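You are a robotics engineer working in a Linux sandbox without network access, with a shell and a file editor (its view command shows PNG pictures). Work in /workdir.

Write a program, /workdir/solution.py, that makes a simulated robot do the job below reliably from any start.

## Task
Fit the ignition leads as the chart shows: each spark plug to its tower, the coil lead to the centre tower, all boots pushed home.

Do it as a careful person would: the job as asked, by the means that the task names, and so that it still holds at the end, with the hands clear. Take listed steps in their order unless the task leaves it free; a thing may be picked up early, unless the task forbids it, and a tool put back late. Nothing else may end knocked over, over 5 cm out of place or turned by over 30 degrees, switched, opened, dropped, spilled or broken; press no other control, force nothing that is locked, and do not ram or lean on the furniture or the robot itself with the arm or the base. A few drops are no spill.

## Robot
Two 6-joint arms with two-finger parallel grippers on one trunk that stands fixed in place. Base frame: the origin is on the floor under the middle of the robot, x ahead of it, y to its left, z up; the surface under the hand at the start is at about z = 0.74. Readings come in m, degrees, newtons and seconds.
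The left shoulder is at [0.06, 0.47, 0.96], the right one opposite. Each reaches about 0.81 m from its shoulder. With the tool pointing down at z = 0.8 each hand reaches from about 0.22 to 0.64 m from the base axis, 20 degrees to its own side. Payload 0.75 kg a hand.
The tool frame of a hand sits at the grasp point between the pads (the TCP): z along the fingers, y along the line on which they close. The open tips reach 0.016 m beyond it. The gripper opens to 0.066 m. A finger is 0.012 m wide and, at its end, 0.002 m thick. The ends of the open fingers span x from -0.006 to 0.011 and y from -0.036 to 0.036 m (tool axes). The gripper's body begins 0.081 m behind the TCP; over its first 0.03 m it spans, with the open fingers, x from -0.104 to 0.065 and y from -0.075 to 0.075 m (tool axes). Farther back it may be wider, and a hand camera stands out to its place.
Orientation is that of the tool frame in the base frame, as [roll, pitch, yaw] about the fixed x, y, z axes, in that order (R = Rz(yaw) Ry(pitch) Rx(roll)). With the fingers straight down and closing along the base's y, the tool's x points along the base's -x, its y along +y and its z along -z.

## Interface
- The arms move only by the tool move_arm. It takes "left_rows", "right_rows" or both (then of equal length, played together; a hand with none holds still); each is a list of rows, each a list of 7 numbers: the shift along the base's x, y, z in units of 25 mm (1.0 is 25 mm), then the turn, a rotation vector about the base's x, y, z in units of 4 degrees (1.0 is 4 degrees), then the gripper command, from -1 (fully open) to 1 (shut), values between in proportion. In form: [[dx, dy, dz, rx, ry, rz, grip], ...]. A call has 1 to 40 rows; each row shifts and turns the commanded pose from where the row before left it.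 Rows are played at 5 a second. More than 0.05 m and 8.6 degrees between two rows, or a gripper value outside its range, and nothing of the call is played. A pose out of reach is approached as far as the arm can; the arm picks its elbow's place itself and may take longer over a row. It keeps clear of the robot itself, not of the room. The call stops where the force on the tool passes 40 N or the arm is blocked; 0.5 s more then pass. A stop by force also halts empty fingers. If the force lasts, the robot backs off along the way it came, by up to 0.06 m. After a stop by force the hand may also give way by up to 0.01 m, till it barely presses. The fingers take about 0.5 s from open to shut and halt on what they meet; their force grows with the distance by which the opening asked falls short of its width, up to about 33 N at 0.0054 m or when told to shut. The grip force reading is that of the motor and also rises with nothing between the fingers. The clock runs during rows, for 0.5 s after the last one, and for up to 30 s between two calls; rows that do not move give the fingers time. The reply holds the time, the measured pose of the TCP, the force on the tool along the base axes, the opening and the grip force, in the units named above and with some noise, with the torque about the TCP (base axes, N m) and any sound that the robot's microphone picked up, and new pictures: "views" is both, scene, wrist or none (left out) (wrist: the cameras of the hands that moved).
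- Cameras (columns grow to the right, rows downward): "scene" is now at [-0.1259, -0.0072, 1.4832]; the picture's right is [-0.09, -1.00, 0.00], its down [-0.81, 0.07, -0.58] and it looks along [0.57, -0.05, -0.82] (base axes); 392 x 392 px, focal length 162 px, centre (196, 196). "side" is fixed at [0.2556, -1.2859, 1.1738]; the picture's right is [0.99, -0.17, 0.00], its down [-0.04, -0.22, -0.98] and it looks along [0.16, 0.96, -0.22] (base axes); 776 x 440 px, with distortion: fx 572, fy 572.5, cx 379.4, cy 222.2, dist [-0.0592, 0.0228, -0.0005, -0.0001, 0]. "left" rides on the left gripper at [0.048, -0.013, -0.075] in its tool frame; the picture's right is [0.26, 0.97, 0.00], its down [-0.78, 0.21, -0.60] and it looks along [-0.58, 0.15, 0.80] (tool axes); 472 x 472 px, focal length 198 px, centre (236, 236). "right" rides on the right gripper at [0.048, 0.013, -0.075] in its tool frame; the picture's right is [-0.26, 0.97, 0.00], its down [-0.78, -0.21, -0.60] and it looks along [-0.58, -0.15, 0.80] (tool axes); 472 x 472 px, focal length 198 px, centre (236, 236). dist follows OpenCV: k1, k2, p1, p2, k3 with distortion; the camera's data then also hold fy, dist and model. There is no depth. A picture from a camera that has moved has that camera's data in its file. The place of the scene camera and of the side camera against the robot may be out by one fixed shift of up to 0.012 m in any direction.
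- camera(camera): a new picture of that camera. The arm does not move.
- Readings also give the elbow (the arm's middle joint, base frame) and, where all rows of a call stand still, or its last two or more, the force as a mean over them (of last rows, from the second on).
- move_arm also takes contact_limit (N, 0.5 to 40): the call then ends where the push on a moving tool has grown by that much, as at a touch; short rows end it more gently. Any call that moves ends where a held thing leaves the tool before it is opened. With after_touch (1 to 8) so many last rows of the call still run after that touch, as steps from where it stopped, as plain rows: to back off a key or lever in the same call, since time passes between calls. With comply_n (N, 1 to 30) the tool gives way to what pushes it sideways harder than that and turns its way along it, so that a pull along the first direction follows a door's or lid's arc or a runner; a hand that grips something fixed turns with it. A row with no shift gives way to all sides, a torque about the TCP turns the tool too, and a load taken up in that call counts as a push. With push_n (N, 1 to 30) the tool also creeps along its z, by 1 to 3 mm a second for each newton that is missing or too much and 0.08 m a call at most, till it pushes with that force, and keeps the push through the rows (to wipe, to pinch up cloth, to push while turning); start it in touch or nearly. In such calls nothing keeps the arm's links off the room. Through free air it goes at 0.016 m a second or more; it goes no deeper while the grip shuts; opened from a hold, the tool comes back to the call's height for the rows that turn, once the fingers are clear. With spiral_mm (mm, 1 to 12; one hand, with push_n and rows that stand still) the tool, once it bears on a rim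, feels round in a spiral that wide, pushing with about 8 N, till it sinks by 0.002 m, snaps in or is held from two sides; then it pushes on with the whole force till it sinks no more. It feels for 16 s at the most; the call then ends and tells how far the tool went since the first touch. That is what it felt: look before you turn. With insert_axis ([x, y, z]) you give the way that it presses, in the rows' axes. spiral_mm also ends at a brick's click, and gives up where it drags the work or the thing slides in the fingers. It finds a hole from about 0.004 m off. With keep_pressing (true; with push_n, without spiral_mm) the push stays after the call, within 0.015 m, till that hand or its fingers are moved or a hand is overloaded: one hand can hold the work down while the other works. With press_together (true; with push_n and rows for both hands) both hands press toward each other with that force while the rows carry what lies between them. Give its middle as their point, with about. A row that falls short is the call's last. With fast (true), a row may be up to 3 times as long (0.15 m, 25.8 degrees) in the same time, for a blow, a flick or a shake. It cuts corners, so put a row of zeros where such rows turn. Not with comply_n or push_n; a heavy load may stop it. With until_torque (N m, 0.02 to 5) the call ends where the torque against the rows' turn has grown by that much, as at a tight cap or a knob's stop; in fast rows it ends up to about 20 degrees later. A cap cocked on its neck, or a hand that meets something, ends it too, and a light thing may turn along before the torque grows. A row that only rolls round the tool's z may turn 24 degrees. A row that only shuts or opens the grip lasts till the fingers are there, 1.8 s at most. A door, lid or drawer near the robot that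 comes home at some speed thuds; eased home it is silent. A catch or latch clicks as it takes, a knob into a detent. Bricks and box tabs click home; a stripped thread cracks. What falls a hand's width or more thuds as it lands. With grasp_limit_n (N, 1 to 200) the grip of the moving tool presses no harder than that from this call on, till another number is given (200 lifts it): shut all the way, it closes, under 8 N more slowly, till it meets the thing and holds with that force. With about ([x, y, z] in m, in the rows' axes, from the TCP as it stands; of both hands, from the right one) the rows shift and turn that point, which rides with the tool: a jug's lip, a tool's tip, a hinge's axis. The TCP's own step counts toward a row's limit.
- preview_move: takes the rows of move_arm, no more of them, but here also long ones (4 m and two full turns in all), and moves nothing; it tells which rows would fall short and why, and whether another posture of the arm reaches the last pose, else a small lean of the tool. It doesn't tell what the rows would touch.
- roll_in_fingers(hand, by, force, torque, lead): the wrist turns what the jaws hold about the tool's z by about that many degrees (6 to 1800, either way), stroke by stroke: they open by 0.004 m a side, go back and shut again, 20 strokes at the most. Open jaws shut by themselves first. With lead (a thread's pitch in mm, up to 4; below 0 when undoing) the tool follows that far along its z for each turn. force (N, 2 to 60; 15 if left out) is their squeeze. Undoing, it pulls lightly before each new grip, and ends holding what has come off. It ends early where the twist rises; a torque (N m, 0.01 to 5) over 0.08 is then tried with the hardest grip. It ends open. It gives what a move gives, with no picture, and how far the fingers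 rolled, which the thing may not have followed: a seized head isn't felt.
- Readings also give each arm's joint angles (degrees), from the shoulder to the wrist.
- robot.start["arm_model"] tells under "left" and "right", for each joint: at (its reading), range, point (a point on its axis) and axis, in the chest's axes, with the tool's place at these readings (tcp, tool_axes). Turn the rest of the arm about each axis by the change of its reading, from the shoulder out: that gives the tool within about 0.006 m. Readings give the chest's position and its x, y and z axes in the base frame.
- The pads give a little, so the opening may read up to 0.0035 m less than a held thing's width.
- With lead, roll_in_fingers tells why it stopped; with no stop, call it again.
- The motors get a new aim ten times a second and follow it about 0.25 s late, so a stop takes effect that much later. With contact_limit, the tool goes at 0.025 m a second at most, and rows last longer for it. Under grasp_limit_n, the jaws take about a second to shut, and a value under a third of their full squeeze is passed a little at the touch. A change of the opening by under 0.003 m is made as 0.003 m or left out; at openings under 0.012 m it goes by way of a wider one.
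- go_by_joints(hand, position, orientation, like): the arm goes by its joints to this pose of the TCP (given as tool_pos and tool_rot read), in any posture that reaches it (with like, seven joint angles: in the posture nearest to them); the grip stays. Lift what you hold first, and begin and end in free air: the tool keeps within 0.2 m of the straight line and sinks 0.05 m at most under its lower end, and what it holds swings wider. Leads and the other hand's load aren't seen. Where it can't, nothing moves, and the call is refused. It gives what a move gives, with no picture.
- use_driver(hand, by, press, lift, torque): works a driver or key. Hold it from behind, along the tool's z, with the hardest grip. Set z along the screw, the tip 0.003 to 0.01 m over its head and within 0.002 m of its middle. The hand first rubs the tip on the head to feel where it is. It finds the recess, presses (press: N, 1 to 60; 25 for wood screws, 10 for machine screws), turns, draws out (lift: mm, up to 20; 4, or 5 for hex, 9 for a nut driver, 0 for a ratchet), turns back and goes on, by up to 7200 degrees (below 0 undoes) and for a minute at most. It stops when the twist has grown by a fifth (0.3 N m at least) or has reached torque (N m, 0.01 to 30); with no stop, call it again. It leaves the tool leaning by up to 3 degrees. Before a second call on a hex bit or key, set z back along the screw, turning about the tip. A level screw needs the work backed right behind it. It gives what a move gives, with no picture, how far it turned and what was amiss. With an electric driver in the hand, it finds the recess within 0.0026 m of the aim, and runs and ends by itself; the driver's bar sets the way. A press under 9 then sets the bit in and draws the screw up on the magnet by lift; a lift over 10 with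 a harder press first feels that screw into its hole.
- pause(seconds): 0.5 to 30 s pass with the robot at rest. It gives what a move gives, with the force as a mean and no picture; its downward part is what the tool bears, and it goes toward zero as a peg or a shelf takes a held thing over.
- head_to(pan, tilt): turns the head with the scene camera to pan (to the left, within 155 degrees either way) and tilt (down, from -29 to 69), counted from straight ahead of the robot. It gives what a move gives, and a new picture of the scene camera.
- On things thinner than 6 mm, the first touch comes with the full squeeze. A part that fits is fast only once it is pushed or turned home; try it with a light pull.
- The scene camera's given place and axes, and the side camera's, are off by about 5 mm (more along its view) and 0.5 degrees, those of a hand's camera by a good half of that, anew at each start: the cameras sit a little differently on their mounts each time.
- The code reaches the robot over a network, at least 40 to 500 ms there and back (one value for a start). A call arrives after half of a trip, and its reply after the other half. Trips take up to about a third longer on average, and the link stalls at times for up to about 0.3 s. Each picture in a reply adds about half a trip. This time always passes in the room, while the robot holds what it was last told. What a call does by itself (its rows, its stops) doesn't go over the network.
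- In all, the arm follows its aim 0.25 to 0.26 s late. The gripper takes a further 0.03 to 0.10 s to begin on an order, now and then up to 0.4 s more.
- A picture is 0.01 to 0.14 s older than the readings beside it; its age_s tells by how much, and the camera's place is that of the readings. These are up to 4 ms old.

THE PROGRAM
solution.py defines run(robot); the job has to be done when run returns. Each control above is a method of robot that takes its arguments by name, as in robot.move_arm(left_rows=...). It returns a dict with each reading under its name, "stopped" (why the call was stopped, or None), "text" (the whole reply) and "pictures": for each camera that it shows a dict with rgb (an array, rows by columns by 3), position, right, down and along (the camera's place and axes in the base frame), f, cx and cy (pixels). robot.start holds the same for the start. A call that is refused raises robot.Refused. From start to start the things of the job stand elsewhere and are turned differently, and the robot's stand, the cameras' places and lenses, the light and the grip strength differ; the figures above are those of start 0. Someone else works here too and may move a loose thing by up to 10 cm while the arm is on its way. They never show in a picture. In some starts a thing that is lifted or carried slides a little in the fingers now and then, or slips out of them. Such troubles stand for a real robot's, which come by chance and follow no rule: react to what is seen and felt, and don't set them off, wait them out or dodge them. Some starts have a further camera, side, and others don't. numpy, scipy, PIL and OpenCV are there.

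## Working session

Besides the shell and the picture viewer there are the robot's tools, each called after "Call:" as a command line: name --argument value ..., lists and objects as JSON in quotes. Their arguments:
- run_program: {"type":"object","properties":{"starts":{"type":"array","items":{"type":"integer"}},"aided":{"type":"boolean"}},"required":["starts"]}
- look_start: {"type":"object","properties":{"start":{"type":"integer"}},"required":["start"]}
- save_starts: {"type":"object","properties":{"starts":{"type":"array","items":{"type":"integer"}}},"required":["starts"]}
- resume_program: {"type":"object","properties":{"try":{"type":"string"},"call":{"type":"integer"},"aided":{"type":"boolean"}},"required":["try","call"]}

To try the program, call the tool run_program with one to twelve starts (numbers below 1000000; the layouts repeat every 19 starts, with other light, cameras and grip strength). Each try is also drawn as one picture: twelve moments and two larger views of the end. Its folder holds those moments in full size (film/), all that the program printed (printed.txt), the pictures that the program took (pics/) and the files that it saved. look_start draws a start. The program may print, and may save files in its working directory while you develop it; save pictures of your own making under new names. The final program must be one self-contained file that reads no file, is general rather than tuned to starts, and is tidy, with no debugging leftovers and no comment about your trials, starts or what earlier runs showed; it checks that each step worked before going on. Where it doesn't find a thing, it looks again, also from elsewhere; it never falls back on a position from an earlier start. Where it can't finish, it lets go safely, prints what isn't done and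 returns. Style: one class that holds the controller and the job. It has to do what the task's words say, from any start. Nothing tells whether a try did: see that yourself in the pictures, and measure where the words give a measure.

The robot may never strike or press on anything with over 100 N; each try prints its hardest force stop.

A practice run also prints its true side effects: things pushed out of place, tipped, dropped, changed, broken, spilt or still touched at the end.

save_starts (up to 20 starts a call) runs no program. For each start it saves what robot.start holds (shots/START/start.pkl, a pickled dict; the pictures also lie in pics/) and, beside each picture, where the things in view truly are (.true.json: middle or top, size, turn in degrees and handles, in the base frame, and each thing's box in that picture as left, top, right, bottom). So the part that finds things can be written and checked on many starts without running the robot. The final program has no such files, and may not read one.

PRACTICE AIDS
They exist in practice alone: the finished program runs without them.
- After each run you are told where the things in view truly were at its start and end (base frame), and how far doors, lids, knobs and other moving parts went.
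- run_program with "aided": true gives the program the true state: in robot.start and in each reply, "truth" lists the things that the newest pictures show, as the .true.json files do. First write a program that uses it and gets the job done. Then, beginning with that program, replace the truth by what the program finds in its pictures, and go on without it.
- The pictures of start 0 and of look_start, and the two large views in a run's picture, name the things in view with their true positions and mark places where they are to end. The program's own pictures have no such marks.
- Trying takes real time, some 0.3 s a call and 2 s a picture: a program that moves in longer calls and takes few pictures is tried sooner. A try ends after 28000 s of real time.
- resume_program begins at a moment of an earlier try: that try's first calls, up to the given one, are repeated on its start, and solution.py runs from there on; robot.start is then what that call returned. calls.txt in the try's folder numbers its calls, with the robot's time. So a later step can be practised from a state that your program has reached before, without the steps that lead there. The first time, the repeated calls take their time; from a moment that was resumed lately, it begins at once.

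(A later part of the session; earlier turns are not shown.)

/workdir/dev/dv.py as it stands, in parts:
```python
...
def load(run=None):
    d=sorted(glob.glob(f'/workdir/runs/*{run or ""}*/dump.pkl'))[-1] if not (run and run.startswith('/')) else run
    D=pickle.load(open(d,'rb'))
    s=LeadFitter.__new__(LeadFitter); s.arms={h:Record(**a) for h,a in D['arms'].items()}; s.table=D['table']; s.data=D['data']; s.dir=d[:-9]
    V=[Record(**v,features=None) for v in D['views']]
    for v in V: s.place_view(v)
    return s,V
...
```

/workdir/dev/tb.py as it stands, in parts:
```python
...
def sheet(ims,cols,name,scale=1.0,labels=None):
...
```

```bash
cd /workdir && ls -la . src dev runs && cat dev/build.sh && cat src/a_head.py src/b_geom.py src/c_tmp.py
```

```text
.:
total 64
drwxr-xr-x  9 agent agent  4096 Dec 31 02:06 .
drwxr-xr-x 22 root  root   4096 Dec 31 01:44 ..
drwxr-xr-x  2 agent agent  4096 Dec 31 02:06 dev
drwxr-xr-x  2 agent agent  4096 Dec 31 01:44 pics
drwxr-xr-x 16 agent agent  4096 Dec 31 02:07 runs
drwxr-xr-x 21 agent agent  4096 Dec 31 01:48 shots
-rw-r--r--  1 agent agent 21101 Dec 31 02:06 solution.py
drwxr-xr-x  2 agent agent  4096 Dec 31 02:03 src
drwxr-xr-x  3 agent agent  4096 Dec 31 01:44 start0
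drwxr-xr-x  2 agent agent  4096 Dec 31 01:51 v

dev:
total 197092
drwxr-xr-x 2 agent agent     4096 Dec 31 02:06 .
drwxr-xr-x 9 agent agent     4096 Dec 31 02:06 ..
-rw-r--r-- 1 agent agent 32286164 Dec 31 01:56 K_003_start10.pkl
-rw-r--r-- 1 agent agent 32327380 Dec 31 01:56 K_003_start4.pkl
-rw-r--r-- 1 agent agent 36297165 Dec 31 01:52 V0.pkl
-rw-r--r-- 1 agent agent 36298700 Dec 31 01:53 V1.pkl
-rw-r--r-- 1 agent agent 32219705 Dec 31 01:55 V_003_start10.pkl
-rw-r--r-- 1 agent agent 32258368 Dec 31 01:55 V_003_start4.pkl
-rw-r--r-- 1 agent agent     2787 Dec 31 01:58 base.py
-rwxr-xr-x 1 agent agent      303 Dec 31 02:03 build.sh
-rw-r--r-- 1 agent agent     1757 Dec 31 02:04 dbg.py
-rw-r--r-- 1 agent agent     1058 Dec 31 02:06 dv.py
-rw-r--r-- 1 agent agent     1130 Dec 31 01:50 e1.py
-rw-r--r-- 1 agent agent     1452 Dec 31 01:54 e2.py
-rw-r--r-- 1 agent agent      873 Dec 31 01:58 e3.py
-rw-r--r-- 1 agent agent    18484 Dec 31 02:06 prog.py
-rw-r--r-- 1 agent agent      556 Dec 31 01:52 r1.py
-rw-r--r-- 1 agent agent      709 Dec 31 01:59 r10.py
-rw-r--r-- 1 agent agent     1406 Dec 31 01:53 r2.py
-rw-r--r-- 1 agent agent      472 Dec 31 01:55 r3.py
-rw-r--r-- 1 agent agent      602 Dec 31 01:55 r4.py
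-rw-r--r-- 1 agent agent      836 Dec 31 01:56 r5.py
-rw-r--r-- 1 agent agent      737 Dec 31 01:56 r6.py
-rw-r--r-- 1 agent agent      839 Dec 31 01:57 r7.py
-rw-r--r-- 1 agent agent      574 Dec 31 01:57 r8.py
-rw-r--r-- 1 agent agent      983 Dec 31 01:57 r9.py
-rw-r--r-- 1 agent agent     9616 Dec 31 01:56 sfm.py
-rw-r--r-- 1 agent agent     1459 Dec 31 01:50 tb.py
-rw-r--r-- 1 agent agent     1159 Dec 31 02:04 x1.py
-rw-r--r-- 1 agent agent      860 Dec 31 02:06 x2.py

runs:
total 64
drwxr-xr-x 16 agent agent 4096 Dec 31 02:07 .
drwxr-xr-x  9 agent agent 4096 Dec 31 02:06 ..
drwxr-xr-x  4 agent agent 4096 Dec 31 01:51 002_start0
drwxr-xr-x  4 agent agent 4096 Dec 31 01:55 003_start10
drwxr-xr-x  4 agent agent 4096 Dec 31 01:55 003_start4
drwxr-xr-x  4 agent agent 4096 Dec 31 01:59 004_start4
drwxr-xr-x  4 agent agent 4096 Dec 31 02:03 005_start4
drwxr-xr-x  4 agent agent 4096 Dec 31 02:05 006_start4
drwxr-xr-x  4 agent agent 4096 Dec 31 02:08 007_start11
drwxr-xr-x  4 agent agent 4096 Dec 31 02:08 007_start13
drwxr-xr-x  4 agent agent 4096 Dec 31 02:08 007_start14
drwxr-xr-x  4 agent agent 4096 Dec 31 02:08 007_start16
drwxr-xr-x  4 agent agent 4096 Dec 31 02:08 007_start2
drwxr-xr-x  4 agent agent 4096 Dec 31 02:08 007_start3
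drwxr-xr-x  4 agent agent 4096 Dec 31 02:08 007_start5
drwxr-xr-x  4 agent agent 4096 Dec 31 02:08 007_start7

src:
total 36
drwxr-xr-x 2 agent agent  4096 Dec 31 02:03 .
drwxr-xr-x 9 agent agent  4096 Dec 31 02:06 ..
-rw-r--r-- 1 agent agent   800 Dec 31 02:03 a_head.py
-rw-r--r-- 1 agent agent  6297 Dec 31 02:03 b_geom.py
-rw-r--r-- 1 agent agent   405 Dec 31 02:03 c_tmp.py
-rw-r--r-- 1 agent agent 10982 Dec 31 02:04 m_motion.py
#!/bin/bash
# build.sh [experiment file]: dev build with logging; without an argument the final build
cd /workdir
cat src/*.py > dev/prog.py
if [ -n "$1" ]; then cat dev/prog.py dev/dbg.py dev/$1 > solution.py; else cp dev/prog.py solution.py; fi
python3 -m py_compile solution.py && rm -rf __pycache__
"""Fits the ignition leads of a bench engine: plugs to towers as its chart shows, the coil lead to the centre."""
from itertools import combinations, permutations, product
from types import SimpleNamespace as Record

import cv2
import numpy as np
from numpy.linalg import norm
from scipy import ndimage
from scipy.optimize import least_squares
from scipy.spatial import cKDTree
from scipy.spatial.transform import Rotation

HANDS = ("left", "right")
SIDE = {"left": 1.0, "right": -1.0}
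X, Y, Z = np.eye(3)

# The robot. Lengths are in metres and angles in degrees, but joint values are in radians.
JOINTS = [0, 1, 3, 4, 5, 6]
JOINT_PLAY = np.radians([0.12, 1.1, 0.45, 0.12, 0.25, 0.12])  # half the band in which friction holds a joint
FULL_OPENING = 0.066
POINTING_DOWN = np.diag([-1.0, 1.0, -1.0])


# ---------------------------------------------------------------------------------------------- geometry

def unit(v):
    v = np.asarray(v, float)
    return v / np.maximum(norm(v, axis=-1, keepdims=True), 1e-12)


def spin(vector):
    """The rotation matrix of a rotation vector."""
    return cv2.Rodrigues(np.asarray(vector, float))[0]


def spin_between(start, end):
    """The rotation vector that takes one orientation to another."""
    return Rotation.from_matrix(end @ start.T).as_rotvec()


def turn(axis, degrees):
    return spin(unit(axis) * np.radians(degrees))


def angle(a, b):
    return np.degrees(np.arccos(np.clip(unit(a) @ unit(b), -1, 1)))


def leaning(heading, tilt, roll=0.0):
    """The tool's orientation when it points down, tilted toward a heading and rolled about that heading."""
    return turn(Z, heading) @ turn(X, roll) @ turn(Y, -tilt) @ POINTING_DOWN


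def frame_along(axis):
    """Columns: the axis, the level direction to its left, and the upward direction across it."""
    left = np.cross(Z, axis)
    left = unit(left) if norm(left) > 1e-6 else Y
    return np.column_stack([axis, left, np.cross(axis, left)])


def between(start, end, share):
    """The pose at a share of the way from one pose to another."""
    return start[0] + share * (end[0] - start[0]), spin(share * spin_between(start[1], end[1])) @ start[1]


# -------------------------------------------------------------------------------------------- kinematics

def forward(arm, q):
    """The tool's place and orientation at joint angles q, and the arm's Jacobian."""
    R, shift, axes, points = np.eye(3), np.zeros(3), [], []
    for axis, point, change in zip(arm.axes, arm.points, q - arm.rest):
        axes.append(R @ axis)
        points.append(R @ point + shift)
        step = spin(axis * change)
        shift = shift + R @ (point - step @ point)
        R = R @ step
    place = R @ arm.tool[0] + shift
    return place, R @ arm.tool[1], np.vstack([np.cross(axes, place - np.array(points)).T, np.transpose(axes)])


def inverse(arm, pose, q):
    """The joint angles near q that give a pose, or None where the arm cannot take it."""
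    for _ in range(40):
        place, R, jacobian = forward(arm, q)
        error = np.r_[pose[0] - place, spin_between(R, pose[1])]
        if norm(error) < 1e-5:
            return q if np.all((q > arm.limits[:, 0]) & (q < arm.limits[:, 1])) else None
        step = np.linalg.solve(jacobian.T @ jacobian + 1e-7 * np.eye(6), jacobian.T @ error)
        q = q + step * min(1.0, 0.4 / np.abs(step).max())
    return None


def camera_pose(arm, view, errors):
    """Where a hand's camera truly was, given the errors of the six joint readings and of the camera's mount."""
    read, true = forward(arm, view.q), forward(arm, view.q + errors[:6])
    twist = true[1] @ read[1].T
    place = view.read_place + view.read_axes @ errors[6:9]
    return true[0] + twist @ (place - read[0]), twist @ view.read_axes @ spin(errors[9:])


# ----------------------------------------------------------------------------------------------- cameras

def project(view, points):
    """Pixel places (column, row) of points; those behind the camera land far outside the picture."""
    local = (points - view.place) @ view.axes
    depth = local[..., 2:]
    return np.where(depth > 0.005, local[..., :2] / np.maximum(depth, 0.005) * view.f + view.centre, -1e4)


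def sight_lines(view, pixels):
    """Unit directions of pixels in the camera's own axes."""
    flat = (np.asarray(pixels, float) - view.centre) / view.f
    return unit(np.concatenate([flat, np.ones_like(flat[..., :1])], -1))


def rays(view, pixels):
    return sight_lines(view, pixels) @ view.axes.T


def sample(image, pixels):
    """The image's values at fractional pixels, zero outside it."""
    flat = np.asarray(pixels, np.float32).reshape(-1, 2)
    padded = np.zeros((-(-max(len(flat), 1) // 1024) * 1024, 2), np.float32)
    padded[:len(flat)] = flat
    values = cv2.remap(image, padded.reshape(-1, 1024, 2), None, cv2.INTER_LINEAR)
    return values.reshape(-1, *image.shape[2:])[:len(flat)].reshape(*np.shape(pixels)[:-1], *image.shape[2:])


def meeting_points(start_a, along_a, start_b, along_b):
    """Where pairs of rays pass closest, how far apart they pass, and the lesser distance along them."""
    cosine, gap = (along_a * along_b).sum(-1), start_b - start_a
    on_a, on_b = (gap * along_a).sum(-1), (gap * along_b).sum(-1)
    spread = np.maximum(1 - cosine ** 2, 1e-9)
    reach_a, reach_b = (on_a - cosine * on_b) / spread, (cosine * on_a - on_b) / spread
    a, b = start_a + reach_a[..., None] * along_a, start_b + reach_b[..., None] * along_b
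    return (a + b) / 2, norm(a - b, axis=-1), np.minimum(reach_a, reach_b)


def epipolar_errors(gap, along_a, along_b):
    """By what angle pairs of rays, which start a gap apart, fail to meet."""
    normal_a, normal_b = np.cross(gap, along_a), np.cross(gap, along_b)
    return (normal_a * along_b).sum(-1) / np.sqrt((normal_a ** 2 + normal_b ** 2).sum(-1) + 1e-12)


def find_features(view):
    grey = cv2.cvtColor(view.rgb, cv2.COLOR_RGB2GRAY)
    free = cv2.erode(view.free, np.ones((9, 9))).astype(np.uint8)
    points, descriptions = cv2.SIFT_create(1500, contrastThreshold=0.01).detectAndCompute(grey, free)
    if len(points) < 2:
        return np.zeros((0, 3)), np.zeros((0, 128))
    pixels = np.array([point.pt for point in points]) - 0.25
    return sight_lines(view, pixels), np.sqrt(descriptions / descriptions.sum(1, keepdims=True))


def match_features(a, b, tolerance):
    """Sight lines of the features that two views share, as far as their present poses allow within an angle."""
    (lines_a, looks_a), (lines_b, looks_b) = a.features, b.features
    if min(len(lines_a), len(lines_b)) < 2 or norm(b.place - a.place) < 0.025:
        return np.zeros((0, 3)), np.zeros((0, 3))
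    distance = 2 - 2 * looks_a @ looks_b.T
    best, nearest = distance.argmin(1), np.partition(distance, 1, axis=1)
    good = (nearest[:, 0] < 0.55 * nearest[:, 1]) & (distance.argmin(0)[best] == np.arange(len(best)))
    errors = epipolar_errors(b.place - a.place, lines_a @ a.axes.T, lines_b[best] @ b.axes.T)
    good &= np.abs(errors) < np.radians(tolerance)
    return lines_a[good], lines_b[best[good]]


def clear_of_fingers(view):
    m = np.ones((472, 472), np.float32)
    P = np.array([[0,172],[180,170],[180,200],[110,420],[95,472],[0,472]]), np.array([[295,205],[310,205],[472,270],[472,472],[335,472],[315,350]])
    for p in P: cv2.fillPoly(m, [p.astype(np.int32)], 0)
    m[450:] = 0
    m = cv2.erode(m, np.ones((21, 21)))
    return m if view.hand == 'left' else np.ascontiguousarray(m[:, ::-1])
```

```bash
cd /workdir && cat src/m_motion.py dev/dbg.py dev/dv.py dev/x2.py
```

```text
class Setback(Exception):
    """A step did not work as it should."""


class LeadFitter:
    """The controller of both arms, and the job."""

    def __init__(self, robot):
        self.robot = robot
        self.reading = robot.start
        self.arms = {hand: self.make_arm(hand) for hand in HANDS}
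        self.table = 0.74

    # ------------------------------------------------------------------------------------------- moving

    def make_arm(self, hand):
        model, chest = self.reading["arm_model"][hand], np.array(self.reading["chest position"])
        arm = Record(
            axes=unit(np.array(model["axis"])[JOINTS]), points=np.array(model["point"])[JOINTS] + chest,
            rest=np.radians(model["at"])[JOINTS], limits=np.radians(np.array(model["range"])[JOINTS] + [3, -3]),
            tool=(np.array(model["tcp"]) + chest, Rotation.from_matrix(np.transpose(model["tool_axes"])).as_matrix()),
            errors=np.zeros(12), grip=-1.0, way=np.zeros(6), bias=np.zeros(6))
        arm.q = self.read_joints(hand, arm)
        arm.goal, arm.command = arm.q.copy(), forward(arm, arm.q)[:2]
        return arm

    def read_joints(self, hand, arm):
        """The joint readings, sharpened by the finer reading of the tool's place."""
        q = np.radians(self.reading[hand + "_joint angles"])[JOINTS]
        place, _, jacobian = forward(arm, q)
        linear = jacobian[:3]
        gain = linear.T @ np.linalg.inv(linear @ linear.T + 0.02 * np.eye(3))
        return q + gain @ (self.reading[hand + "_tool_pos"] - place)

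    def note(self, reply):
        self.reading = reply
        for hand, arm in self.arms.items():
            arm.q = self.read_joints(hand, arm)
        return reply

    def pose(self, hand):
        """The tool's true place and orientation."""
        arm = self.arms[hand]
        return forward(arm, arm.q + arm.errors[:6])[:2]

    def opening(self, hand):
        return self.reading[hand + "_opening"]

    def solve(self, hand, pose, near=None):
        """The joint readings at which the tool truly has a pose, or None."""
        arm = self.arms[hand]
        q = inverse(arm, pose, (arm.q if near is None else near) + arm.errors[:6])
        return None if q is None else q - arm.errors[:6]

    def joint_path(self, hand, poses, step):
        """Joint readings along straight lines through poses, row by row."""
        last, q, path = self.pose(hand), self.arms[hand].q, []
        for pose in poses:
            span = max(norm(pose[0] - last[0]) / step, norm(spin_between(last[1], pose[1])) / np.radians(6))
            count = max(1, int(np.ceil(span)))
            for k in range(1, count + 1):
                q = self.solve(hand, between(last, pose, k / count), q)
                if q is None:
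                    raise Setback(f"the {hand} hand cannot reach {np.round(pose[0], 2)}")
                path.append(q)
            last = pose
        return path

    def play(self, commands, rest=0, **options):
        """Sends joint commands (a list for each hand that moves) as rows, followed by rows that stand still."""
        count = max(map(len, commands.values()))
        rows = {hand: [] for hand in commands}
        for k in range(count):
            ends = {hand: forward(self.arms[hand], qs[min(k, len(qs) - 1)])[:2] for hand, qs in commands.items()}
            steps = {hand: np.r_[(end[0] - self.arms[hand].command[0]) / 0.025,
                                 np.degrees(spin_between(self.arms[hand].command[1], end[1])) / 4]
                     for hand, end in ends.items()}
            parts = int(max(max(norm(step[:3]), norm(step[3:])) for step in steps.values()) / 1.98) + 1
            for hand, step in steps.items():
                rows[hand] += [[*map(float, step / parts), self.arms[hand].grip]] * parts
                self.arms[hand].command = ends[hand]
        for hand in rows:
            rows[hand] += [[0.0] * 6 + [self.arms[hand].grip]] * rest
        total = len(next(iter(rows.values())))
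        for first in range(0, total, 40):
            self.note(self.robot.move_arm(**{hand + "_rows": part[first:first + 40] for hand, part in rows.items()},
                                          **options))
            if self.reading["stopped"]:
                for hand in rows:
                    arm = self.arms[hand]
                    arm.command, arm.goal = forward(arm, arm.q)[:2], arm.q.copy()
                    arm.way, arm.bias = np.zeros(6), np.zeros(6)
                raise Setback(f"a move was stopped: {self.reading['stopped']}")

    def follow(self, paths, rest=0):
        """Runs along joint paths, with each command leading its joint by the friction that holds it back."""
        commands = {}
        for hand, path in paths.items():
            arm, last, commands[hand] = self.arms[hand], self.arms[hand].q, []
            for q in path:
                moved = np.abs(q - last) > np.radians(0.04)
                arm.way = np.where(moved, np.sign(q - last), arm.way)
                last = np.where(moved, q, last)
                commands[hand].append(q + arm.bias + arm.way * JOINT_PLAY)
            arm.goal = path[-1]
        self.play(commands, rest)
        for hand in paths:
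            arm = self.arms[hand]
            arm.bias += np.clip(arm.goal - arm.q, -0.02, 0.02)

    def move(self, step=0.03, rest=0, **routes):
        """Takes each named hand through its list of true poses."""
        self.follow({hand: self.joint_path(hand, poses, step) for hand, poses in routes.items()}, rest)

    def settle(self, hand, pose, tolerance=0.0007):
        """Corrects the tool's pose till it is within a tolerance, and tells whether it got there."""
        for _ in range(6):
            place, R = self.pose(hand)
            if norm(pose[0] - place) < tolerance and norm(spin_between(R, pose[1])) < np.radians(1):
                return True
            self.move(**{hand: [pose]})
        return norm(pose[0] - self.pose(hand)[0]) < 2 * tolerance

    def set_fingers(self, **openings):
        """Opens each named hand to a width; zero shuts it with the whole force."""
        for hand, width in openings.items():
            self.arms[hand].grip = float(np.clip(1 - 2 * width / FULL_OPENING, -1, 1))
        self.stand_still(openings, rows=2)

    def stand_still(self, hands, rows=1, **options):
        still = {hand + "_rows": [[0.0] * 6 + [self.arms[hand].grip]] * rows for hand in hands}
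        self.note(self.robot.move_arm(**still, **options))

    # ------------------------------------------------------------------------------------------ looking

    def look(self, *hands):
        """Pictures from the cameras of the named hands at rest, with their true poses."""
        self.stand_still(hands, views="wrist")
        views = []
        for hand in hands:
            picture = self.reading["pictures"][hand]
            axes = Rotation.from_matrix(np.column_stack([picture["right"], picture["down"], picture["along"]]))
            views.append(Record(hand=hand, q=self.arms[hand].q, opening=self.opening(hand), rgb=picture["rgb"],
                                f=picture["f"], centre=np.array([picture["cx"], picture["cy"]]) - 0.5, features=None,
                                read_place=np.array(picture["position"]), read_axes=axes.as_matrix()))
            self.place_view(views[-1])
        return views

    def place_view(self, view):
        arm = self.arms[view.hand]
        view.place, view.axes = camera_pose(arm, view, arm.errors)
        view.tool = forward(arm, view.q + arm.errors[:6])[:2]
        view.free = clear_of_fingers(view)

    def calibrate(self, views):
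        """Finds the errors of the joint readings and camera mounts that make the views agree, and the table's height."""
        for view in views:
            view.features = view.features or find_features(view)
        spread = np.tile(np.r_[[0.05] * 6, [0.003] * 3, [0.005] * 3], 2)
        errors = np.concatenate([self.arms[hand].errors for hand in HANDS])
        for tolerance, scales in ((12, (12, 4, 1.5)), (0.8, (0.4,)))[int(errors.any()):]:
            pairs = [(i, j, *match_features(views[i], views[j], tolerance))
                     for i, j in combinations(range(len(views)), 2)]
            pairs = [pair for pair in pairs if len(pair[2]) >= 8]
            if len(pairs) < len(views):
                raise Setback("the pictures have too little in common to calibrate the arms")
            first, second = (np.concatenate([np.full(len(pair[2]), pair[k]) for pair in pairs]) for k in (0, 1))
            lines_a, lines_b = (np.concatenate([pair[k] for pair in pairs]) for k in (2, 3))

            def matched_rays(trial):
                poses = [camera_pose(self.arms[v.hand], v, trial.reshape(2, 12)[HANDS.index(v.hand)]) for v in views]
                places, axes = map(np.array, zip(*poses))
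                return (places[first], np.einsum("nij,nj->ni", axes[first], lines_a),
                        places[second], np.einsum("nij,nj->ni", axes[second], lines_b))

            def misses(trial, scale):
                start_a, along_a, start_b, along_b = matched_rays(trial)
                pixels = epipolar_errors(start_b - start_a, along_a, along_b) * views[0].f
                return np.r_[np.sign(pixels) * np.sqrt(np.log1p((pixels / scale) ** 2)), trial / spread]

            for scale in scales:
                errors = least_squares(misses, errors, x_scale=spread, args=(scale,), max_nfev=12, ftol=1e-5).x
            for hand, own in zip(HANDS, errors.reshape(2, 12)):
                self.arms[hand].errors = own
            for view in views:
                self.place_view(view)
        start_a, along_a, start_b, along_b = matched_rays(errors)
        points, apart, reach = meeting_points(start_a, along_a, start_b, along_b)
        sure = (apart < 0.0006) & (reach > 0.05) & (reach < 0.45) & ((along_a * along_b).sum(1) < 0.97)
        heights = points[sure & (np.abs(points[:, 2] - self.table) < 0.03), 2]
        for width in (0.01, 0.003, 0.0015, 0.001, 0.001, 0.001):
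            self.table = np.average(heights, weights=np.exp(-0.5 * ((heights - self.table) / width) ** 2) + 1e-12)
        return points[sure]

    def tour(self):
        """Looks over the bench from above with both hands, in postures varied enough to calibrate the arms."""
        views = []
        for x, y, height, heading, tilt, roll in (
                (0.33, 0.17, 0.30, -15, 5, 0), (0.38, 0.14, 0.24, -15, -12, -8), (0.33, 0.14, 0.20, -10, 15, -10),
                (0.32, 0.20, 0.21, 35, 10, 0), (0.37, 0.30, 0.19, 20, -10, 10), (0.42, 0.36, 0.22, -15, -12, 0),
                (0.40, 0.38, 0.20, -65, 10, 0), (0.30, 0.30, 0.22, -30, 15, 0)):
            self.move(**{hand: [(np.array([x, y * side, self.table + height]),
                                 leaning(heading * side, tilt, roll * side))] for hand, side in SIDE.items()})
            views += self.look(*HANDS)
        return views


import pickle, time, traceback, builtins
np.set_printoptions(precision=4, suppress=True, linewidth=170)
_out = None
def log(*a):
    global _out
    if _out is None: _out = open('log.txt', 'w')
    builtins.print(*a, file=_out, flush=True)
class Dbg(LeadFitter):
    def __init__(s, robot):
        s.shots = []; s.data = {}; s.truths = [robot.start.get('truth')]
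        super().__init__(robot)
    def note(s, r):
        super().note(r)
        t = r.get('text', '')
        extra = [l for l in t.split('\n') if not any(l.startswith(k) for k in ('t:', 'left_', 'right_', 'left joints', 'right joints', 'chest', 'head pan', 'truth'))]
        if any(extra) or r.get('stopped'): log('   [reply]', r.get('t'), r.get('stopped'), [e[:200] for e in extra if e])
        return r
    def look(s, *hands):
        V = super().look(*hands)
        for v in V: v.n = len(s.shots); v.t = s.reading.get('t'); v.truth = s.reading.get('truth'); s.shots.append(v)
        return V
    def err(s, tag, h, pose):
        p, R = s.pose(h)
        log(f"{s.reading['t']:6.1f}", tag, h, 'err', ((p - pose[0]) * 1000).round(1), np.degrees(spin_between(pose[1], R)).round(1), 'F', s.reading[h + '_force'], 'open', s.opening(h))
    def dump(s):
        keep = ('hand q opening rgb f centre read_place read_axes place axes tool n t truth').split()
        pickle.dump(dict(views=[{k: getattr(v, k) for k in keep} for v in s.shots], arms={h: vars(a) for h, a in s.arms.items()}, table=s.table, data=s.data, start={k: v for k, v in s.robot.start.items() if k != 'pictures'}), open('dump.pkl', 'wb'))
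def run(robot):
    s = Dbg(robot)
    try: experiment(s)
    except Exception: log(traceback.format_exc()); builtins.print(traceback.format_exc()[-600:])
    finally: s.dump()
import sys, glob, pickle, time
sys.path.insert(0,'/workdir/dev')
from prog import *
import prog
from tb import sheet
np.set_printoptions(precision=4, suppress=True, linewidth=170)
def load(run=None):
    d=sorted(glob.glob(f'/workdir/runs/*{run or ""}*/dump.pkl'))[-1] if not (run and run.startswith('/')) else run
    D=pickle.load(open(d,'rb'))
    s=LeadFitter.__new__(LeadFitter); s.arms={h:Record(**a) for h,a in D['arms'].items()}; s.table=D['table']; s.data=D['data']; s.dir=d[:-9]
    V=[Record(**v,features=None) for v in D['views']]
    for v in V: s.place_view(v)
    return s,V
def plane(v,o,ex,ey,w,h,res):
    G=np.array(o)+np.arange(w)[None,:,None]*res*np.array(ex)+np.arange(h)[:,None,None]*res*np.array(ey)
    return sample(v.rgb,project(v,G))
def grid(im,step):
    im=im.copy()
    for k in range(0,im.shape[1],step): im[::4,k]=(0,255,0) if k%(5*step) else (255,255,0)
    for k in range(0,im.shape[0],step): im[k,::4]=(0,255,0) if k%(5*step) else (255,255,0)
    return im
def bright(im,g=.6): return (255*(im/255.)**g).astype(np.uint8)
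def experiment(s):
    V = s.tour(); t = time.time()
    s.calibrate(V); log('calib', time.time() - t, s.table, [np.r_[np.degrees(a.errors[:6]), a.errors[6:9]*1000, np.degrees(a.errors[9:])].round(2) for a in s.arms.values()])
    A = np.array
    for l, r in (((A([.43,.22,.93]), leaning(-20,-15)), (A([.45,-.28,.93]), leaning(35,0))),
                 ((A([.38,.18,.86]), leaning(0,10,-10)), (A([.45,-.22,.92]), leaning(0,10))),
                 ((A([.37,.05,.87]), leaning(-10,12,-20)), (A([.48,-.22,.94]), leaning(0,-10,15))),
                 ((A([.42,.07,.93]), leaning(-30,-5,-15)), (A([.44,-.19,.93]), leaning(-25,5)))):
        s.move(left=[l], right=[r]); V += s.look(*HANDS)
    s.calibrate(V); log('calib', time.time() - t, s.table, [np.r_[np.degrees(a.errors[:6]), a.errors[6:9]*1000, np.degrees(a.errors[9:])].round(2) for a in s.arms.values()])
```

View /workdir/start0/pics/000_scene.png

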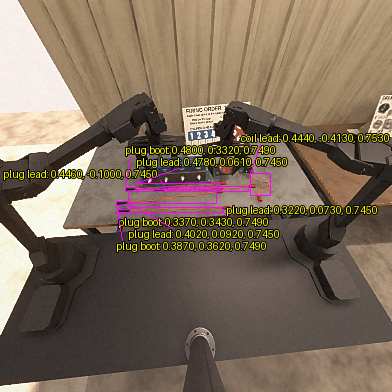

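```bash
cd /workdir && cat dev/tb.py && cat > dev/t.py <<'E'
from dv import *
s,V=load('007_start3')
sheet([v.rgb[::-1,::-1] for v in V[:12]],4,'a',1,[str(v.n) for v in V[:12]])
sheet([v.rgb[::-1,::-1] for v in V[12:24]],4,'b',1,[str(v.n) for v in V[12:24]])
E
cd dev && python3 t.py
```

```text
import pickle, json, numpy as np, cv2
from scipy.spatial.transform import Rotation as Rot
def start(i): return pickle.load(open(f'/workdir/shots/{i}/start.pkl','rb'))
def camR(p): 
    R=np.array([p['right'],p['down'],p['along']],float).T
    u,s,vt=np.linalg.svd(R); return u@vt
def ray(p,uv):
    if 'dist' in p:
        K=np.array([[p['f'],0,p['cx']],[0,p['fy'],p['cy']],[0,0,1]])
        x,y=cv2.undistortPoints(np.array([[uv]],float),K,np.array(p['dist'],float))[0,0]
    else: x,y=(uv[0]-p['cx'])/p['f'],(uv[1]-p['cy'])/p['f']
    d=camR(p)@np.array([x,y,1]); return d/np.linalg.norm(d)
def tri(obs):
    A=np.zeros((3,3));b=np.zeros(3)
    for p,uv in obs:
        d=ray(p,uv);M=np.eye(3)-np.outer(d,d);A+=M;b+=M@np.array(p['position'])
    return np.linalg.solve(A,b)
def sheet(ims,cols,name,scale=1.0,labels=None):
    h=max(i.shape[0] for i in ims);w=max(i.shape[1] for i in ims)
    out=[]
    for k,i in enumerate(ims):
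        o=np.zeros((h,w,3),np.uint8)
        if i.ndim==2: i=np.dstack([i]*3)
        o[:i.shape[0],:i.shape[1]]=i
        if scale!=1: o=cv2.resize(o,None,fx=scale,fy=scale,interpolation=cv2.INTER_CUBIC if scale>1 else cv2.INTER_AREA)
        if labels is not None: cv2.putText(o,str(labels[k]),(4,16),0,0.55,(0,255,0),2)
        out.append(o)
    while len(out)%cols: out.append(np.zeros_like(out[0]))
    cv2.imwrite('/workdir/v/'+name+'.png',np.vstack([np.hstack(out[r:r+cols]) for r in range(0,len(out),cols)])[...,::-1])
```

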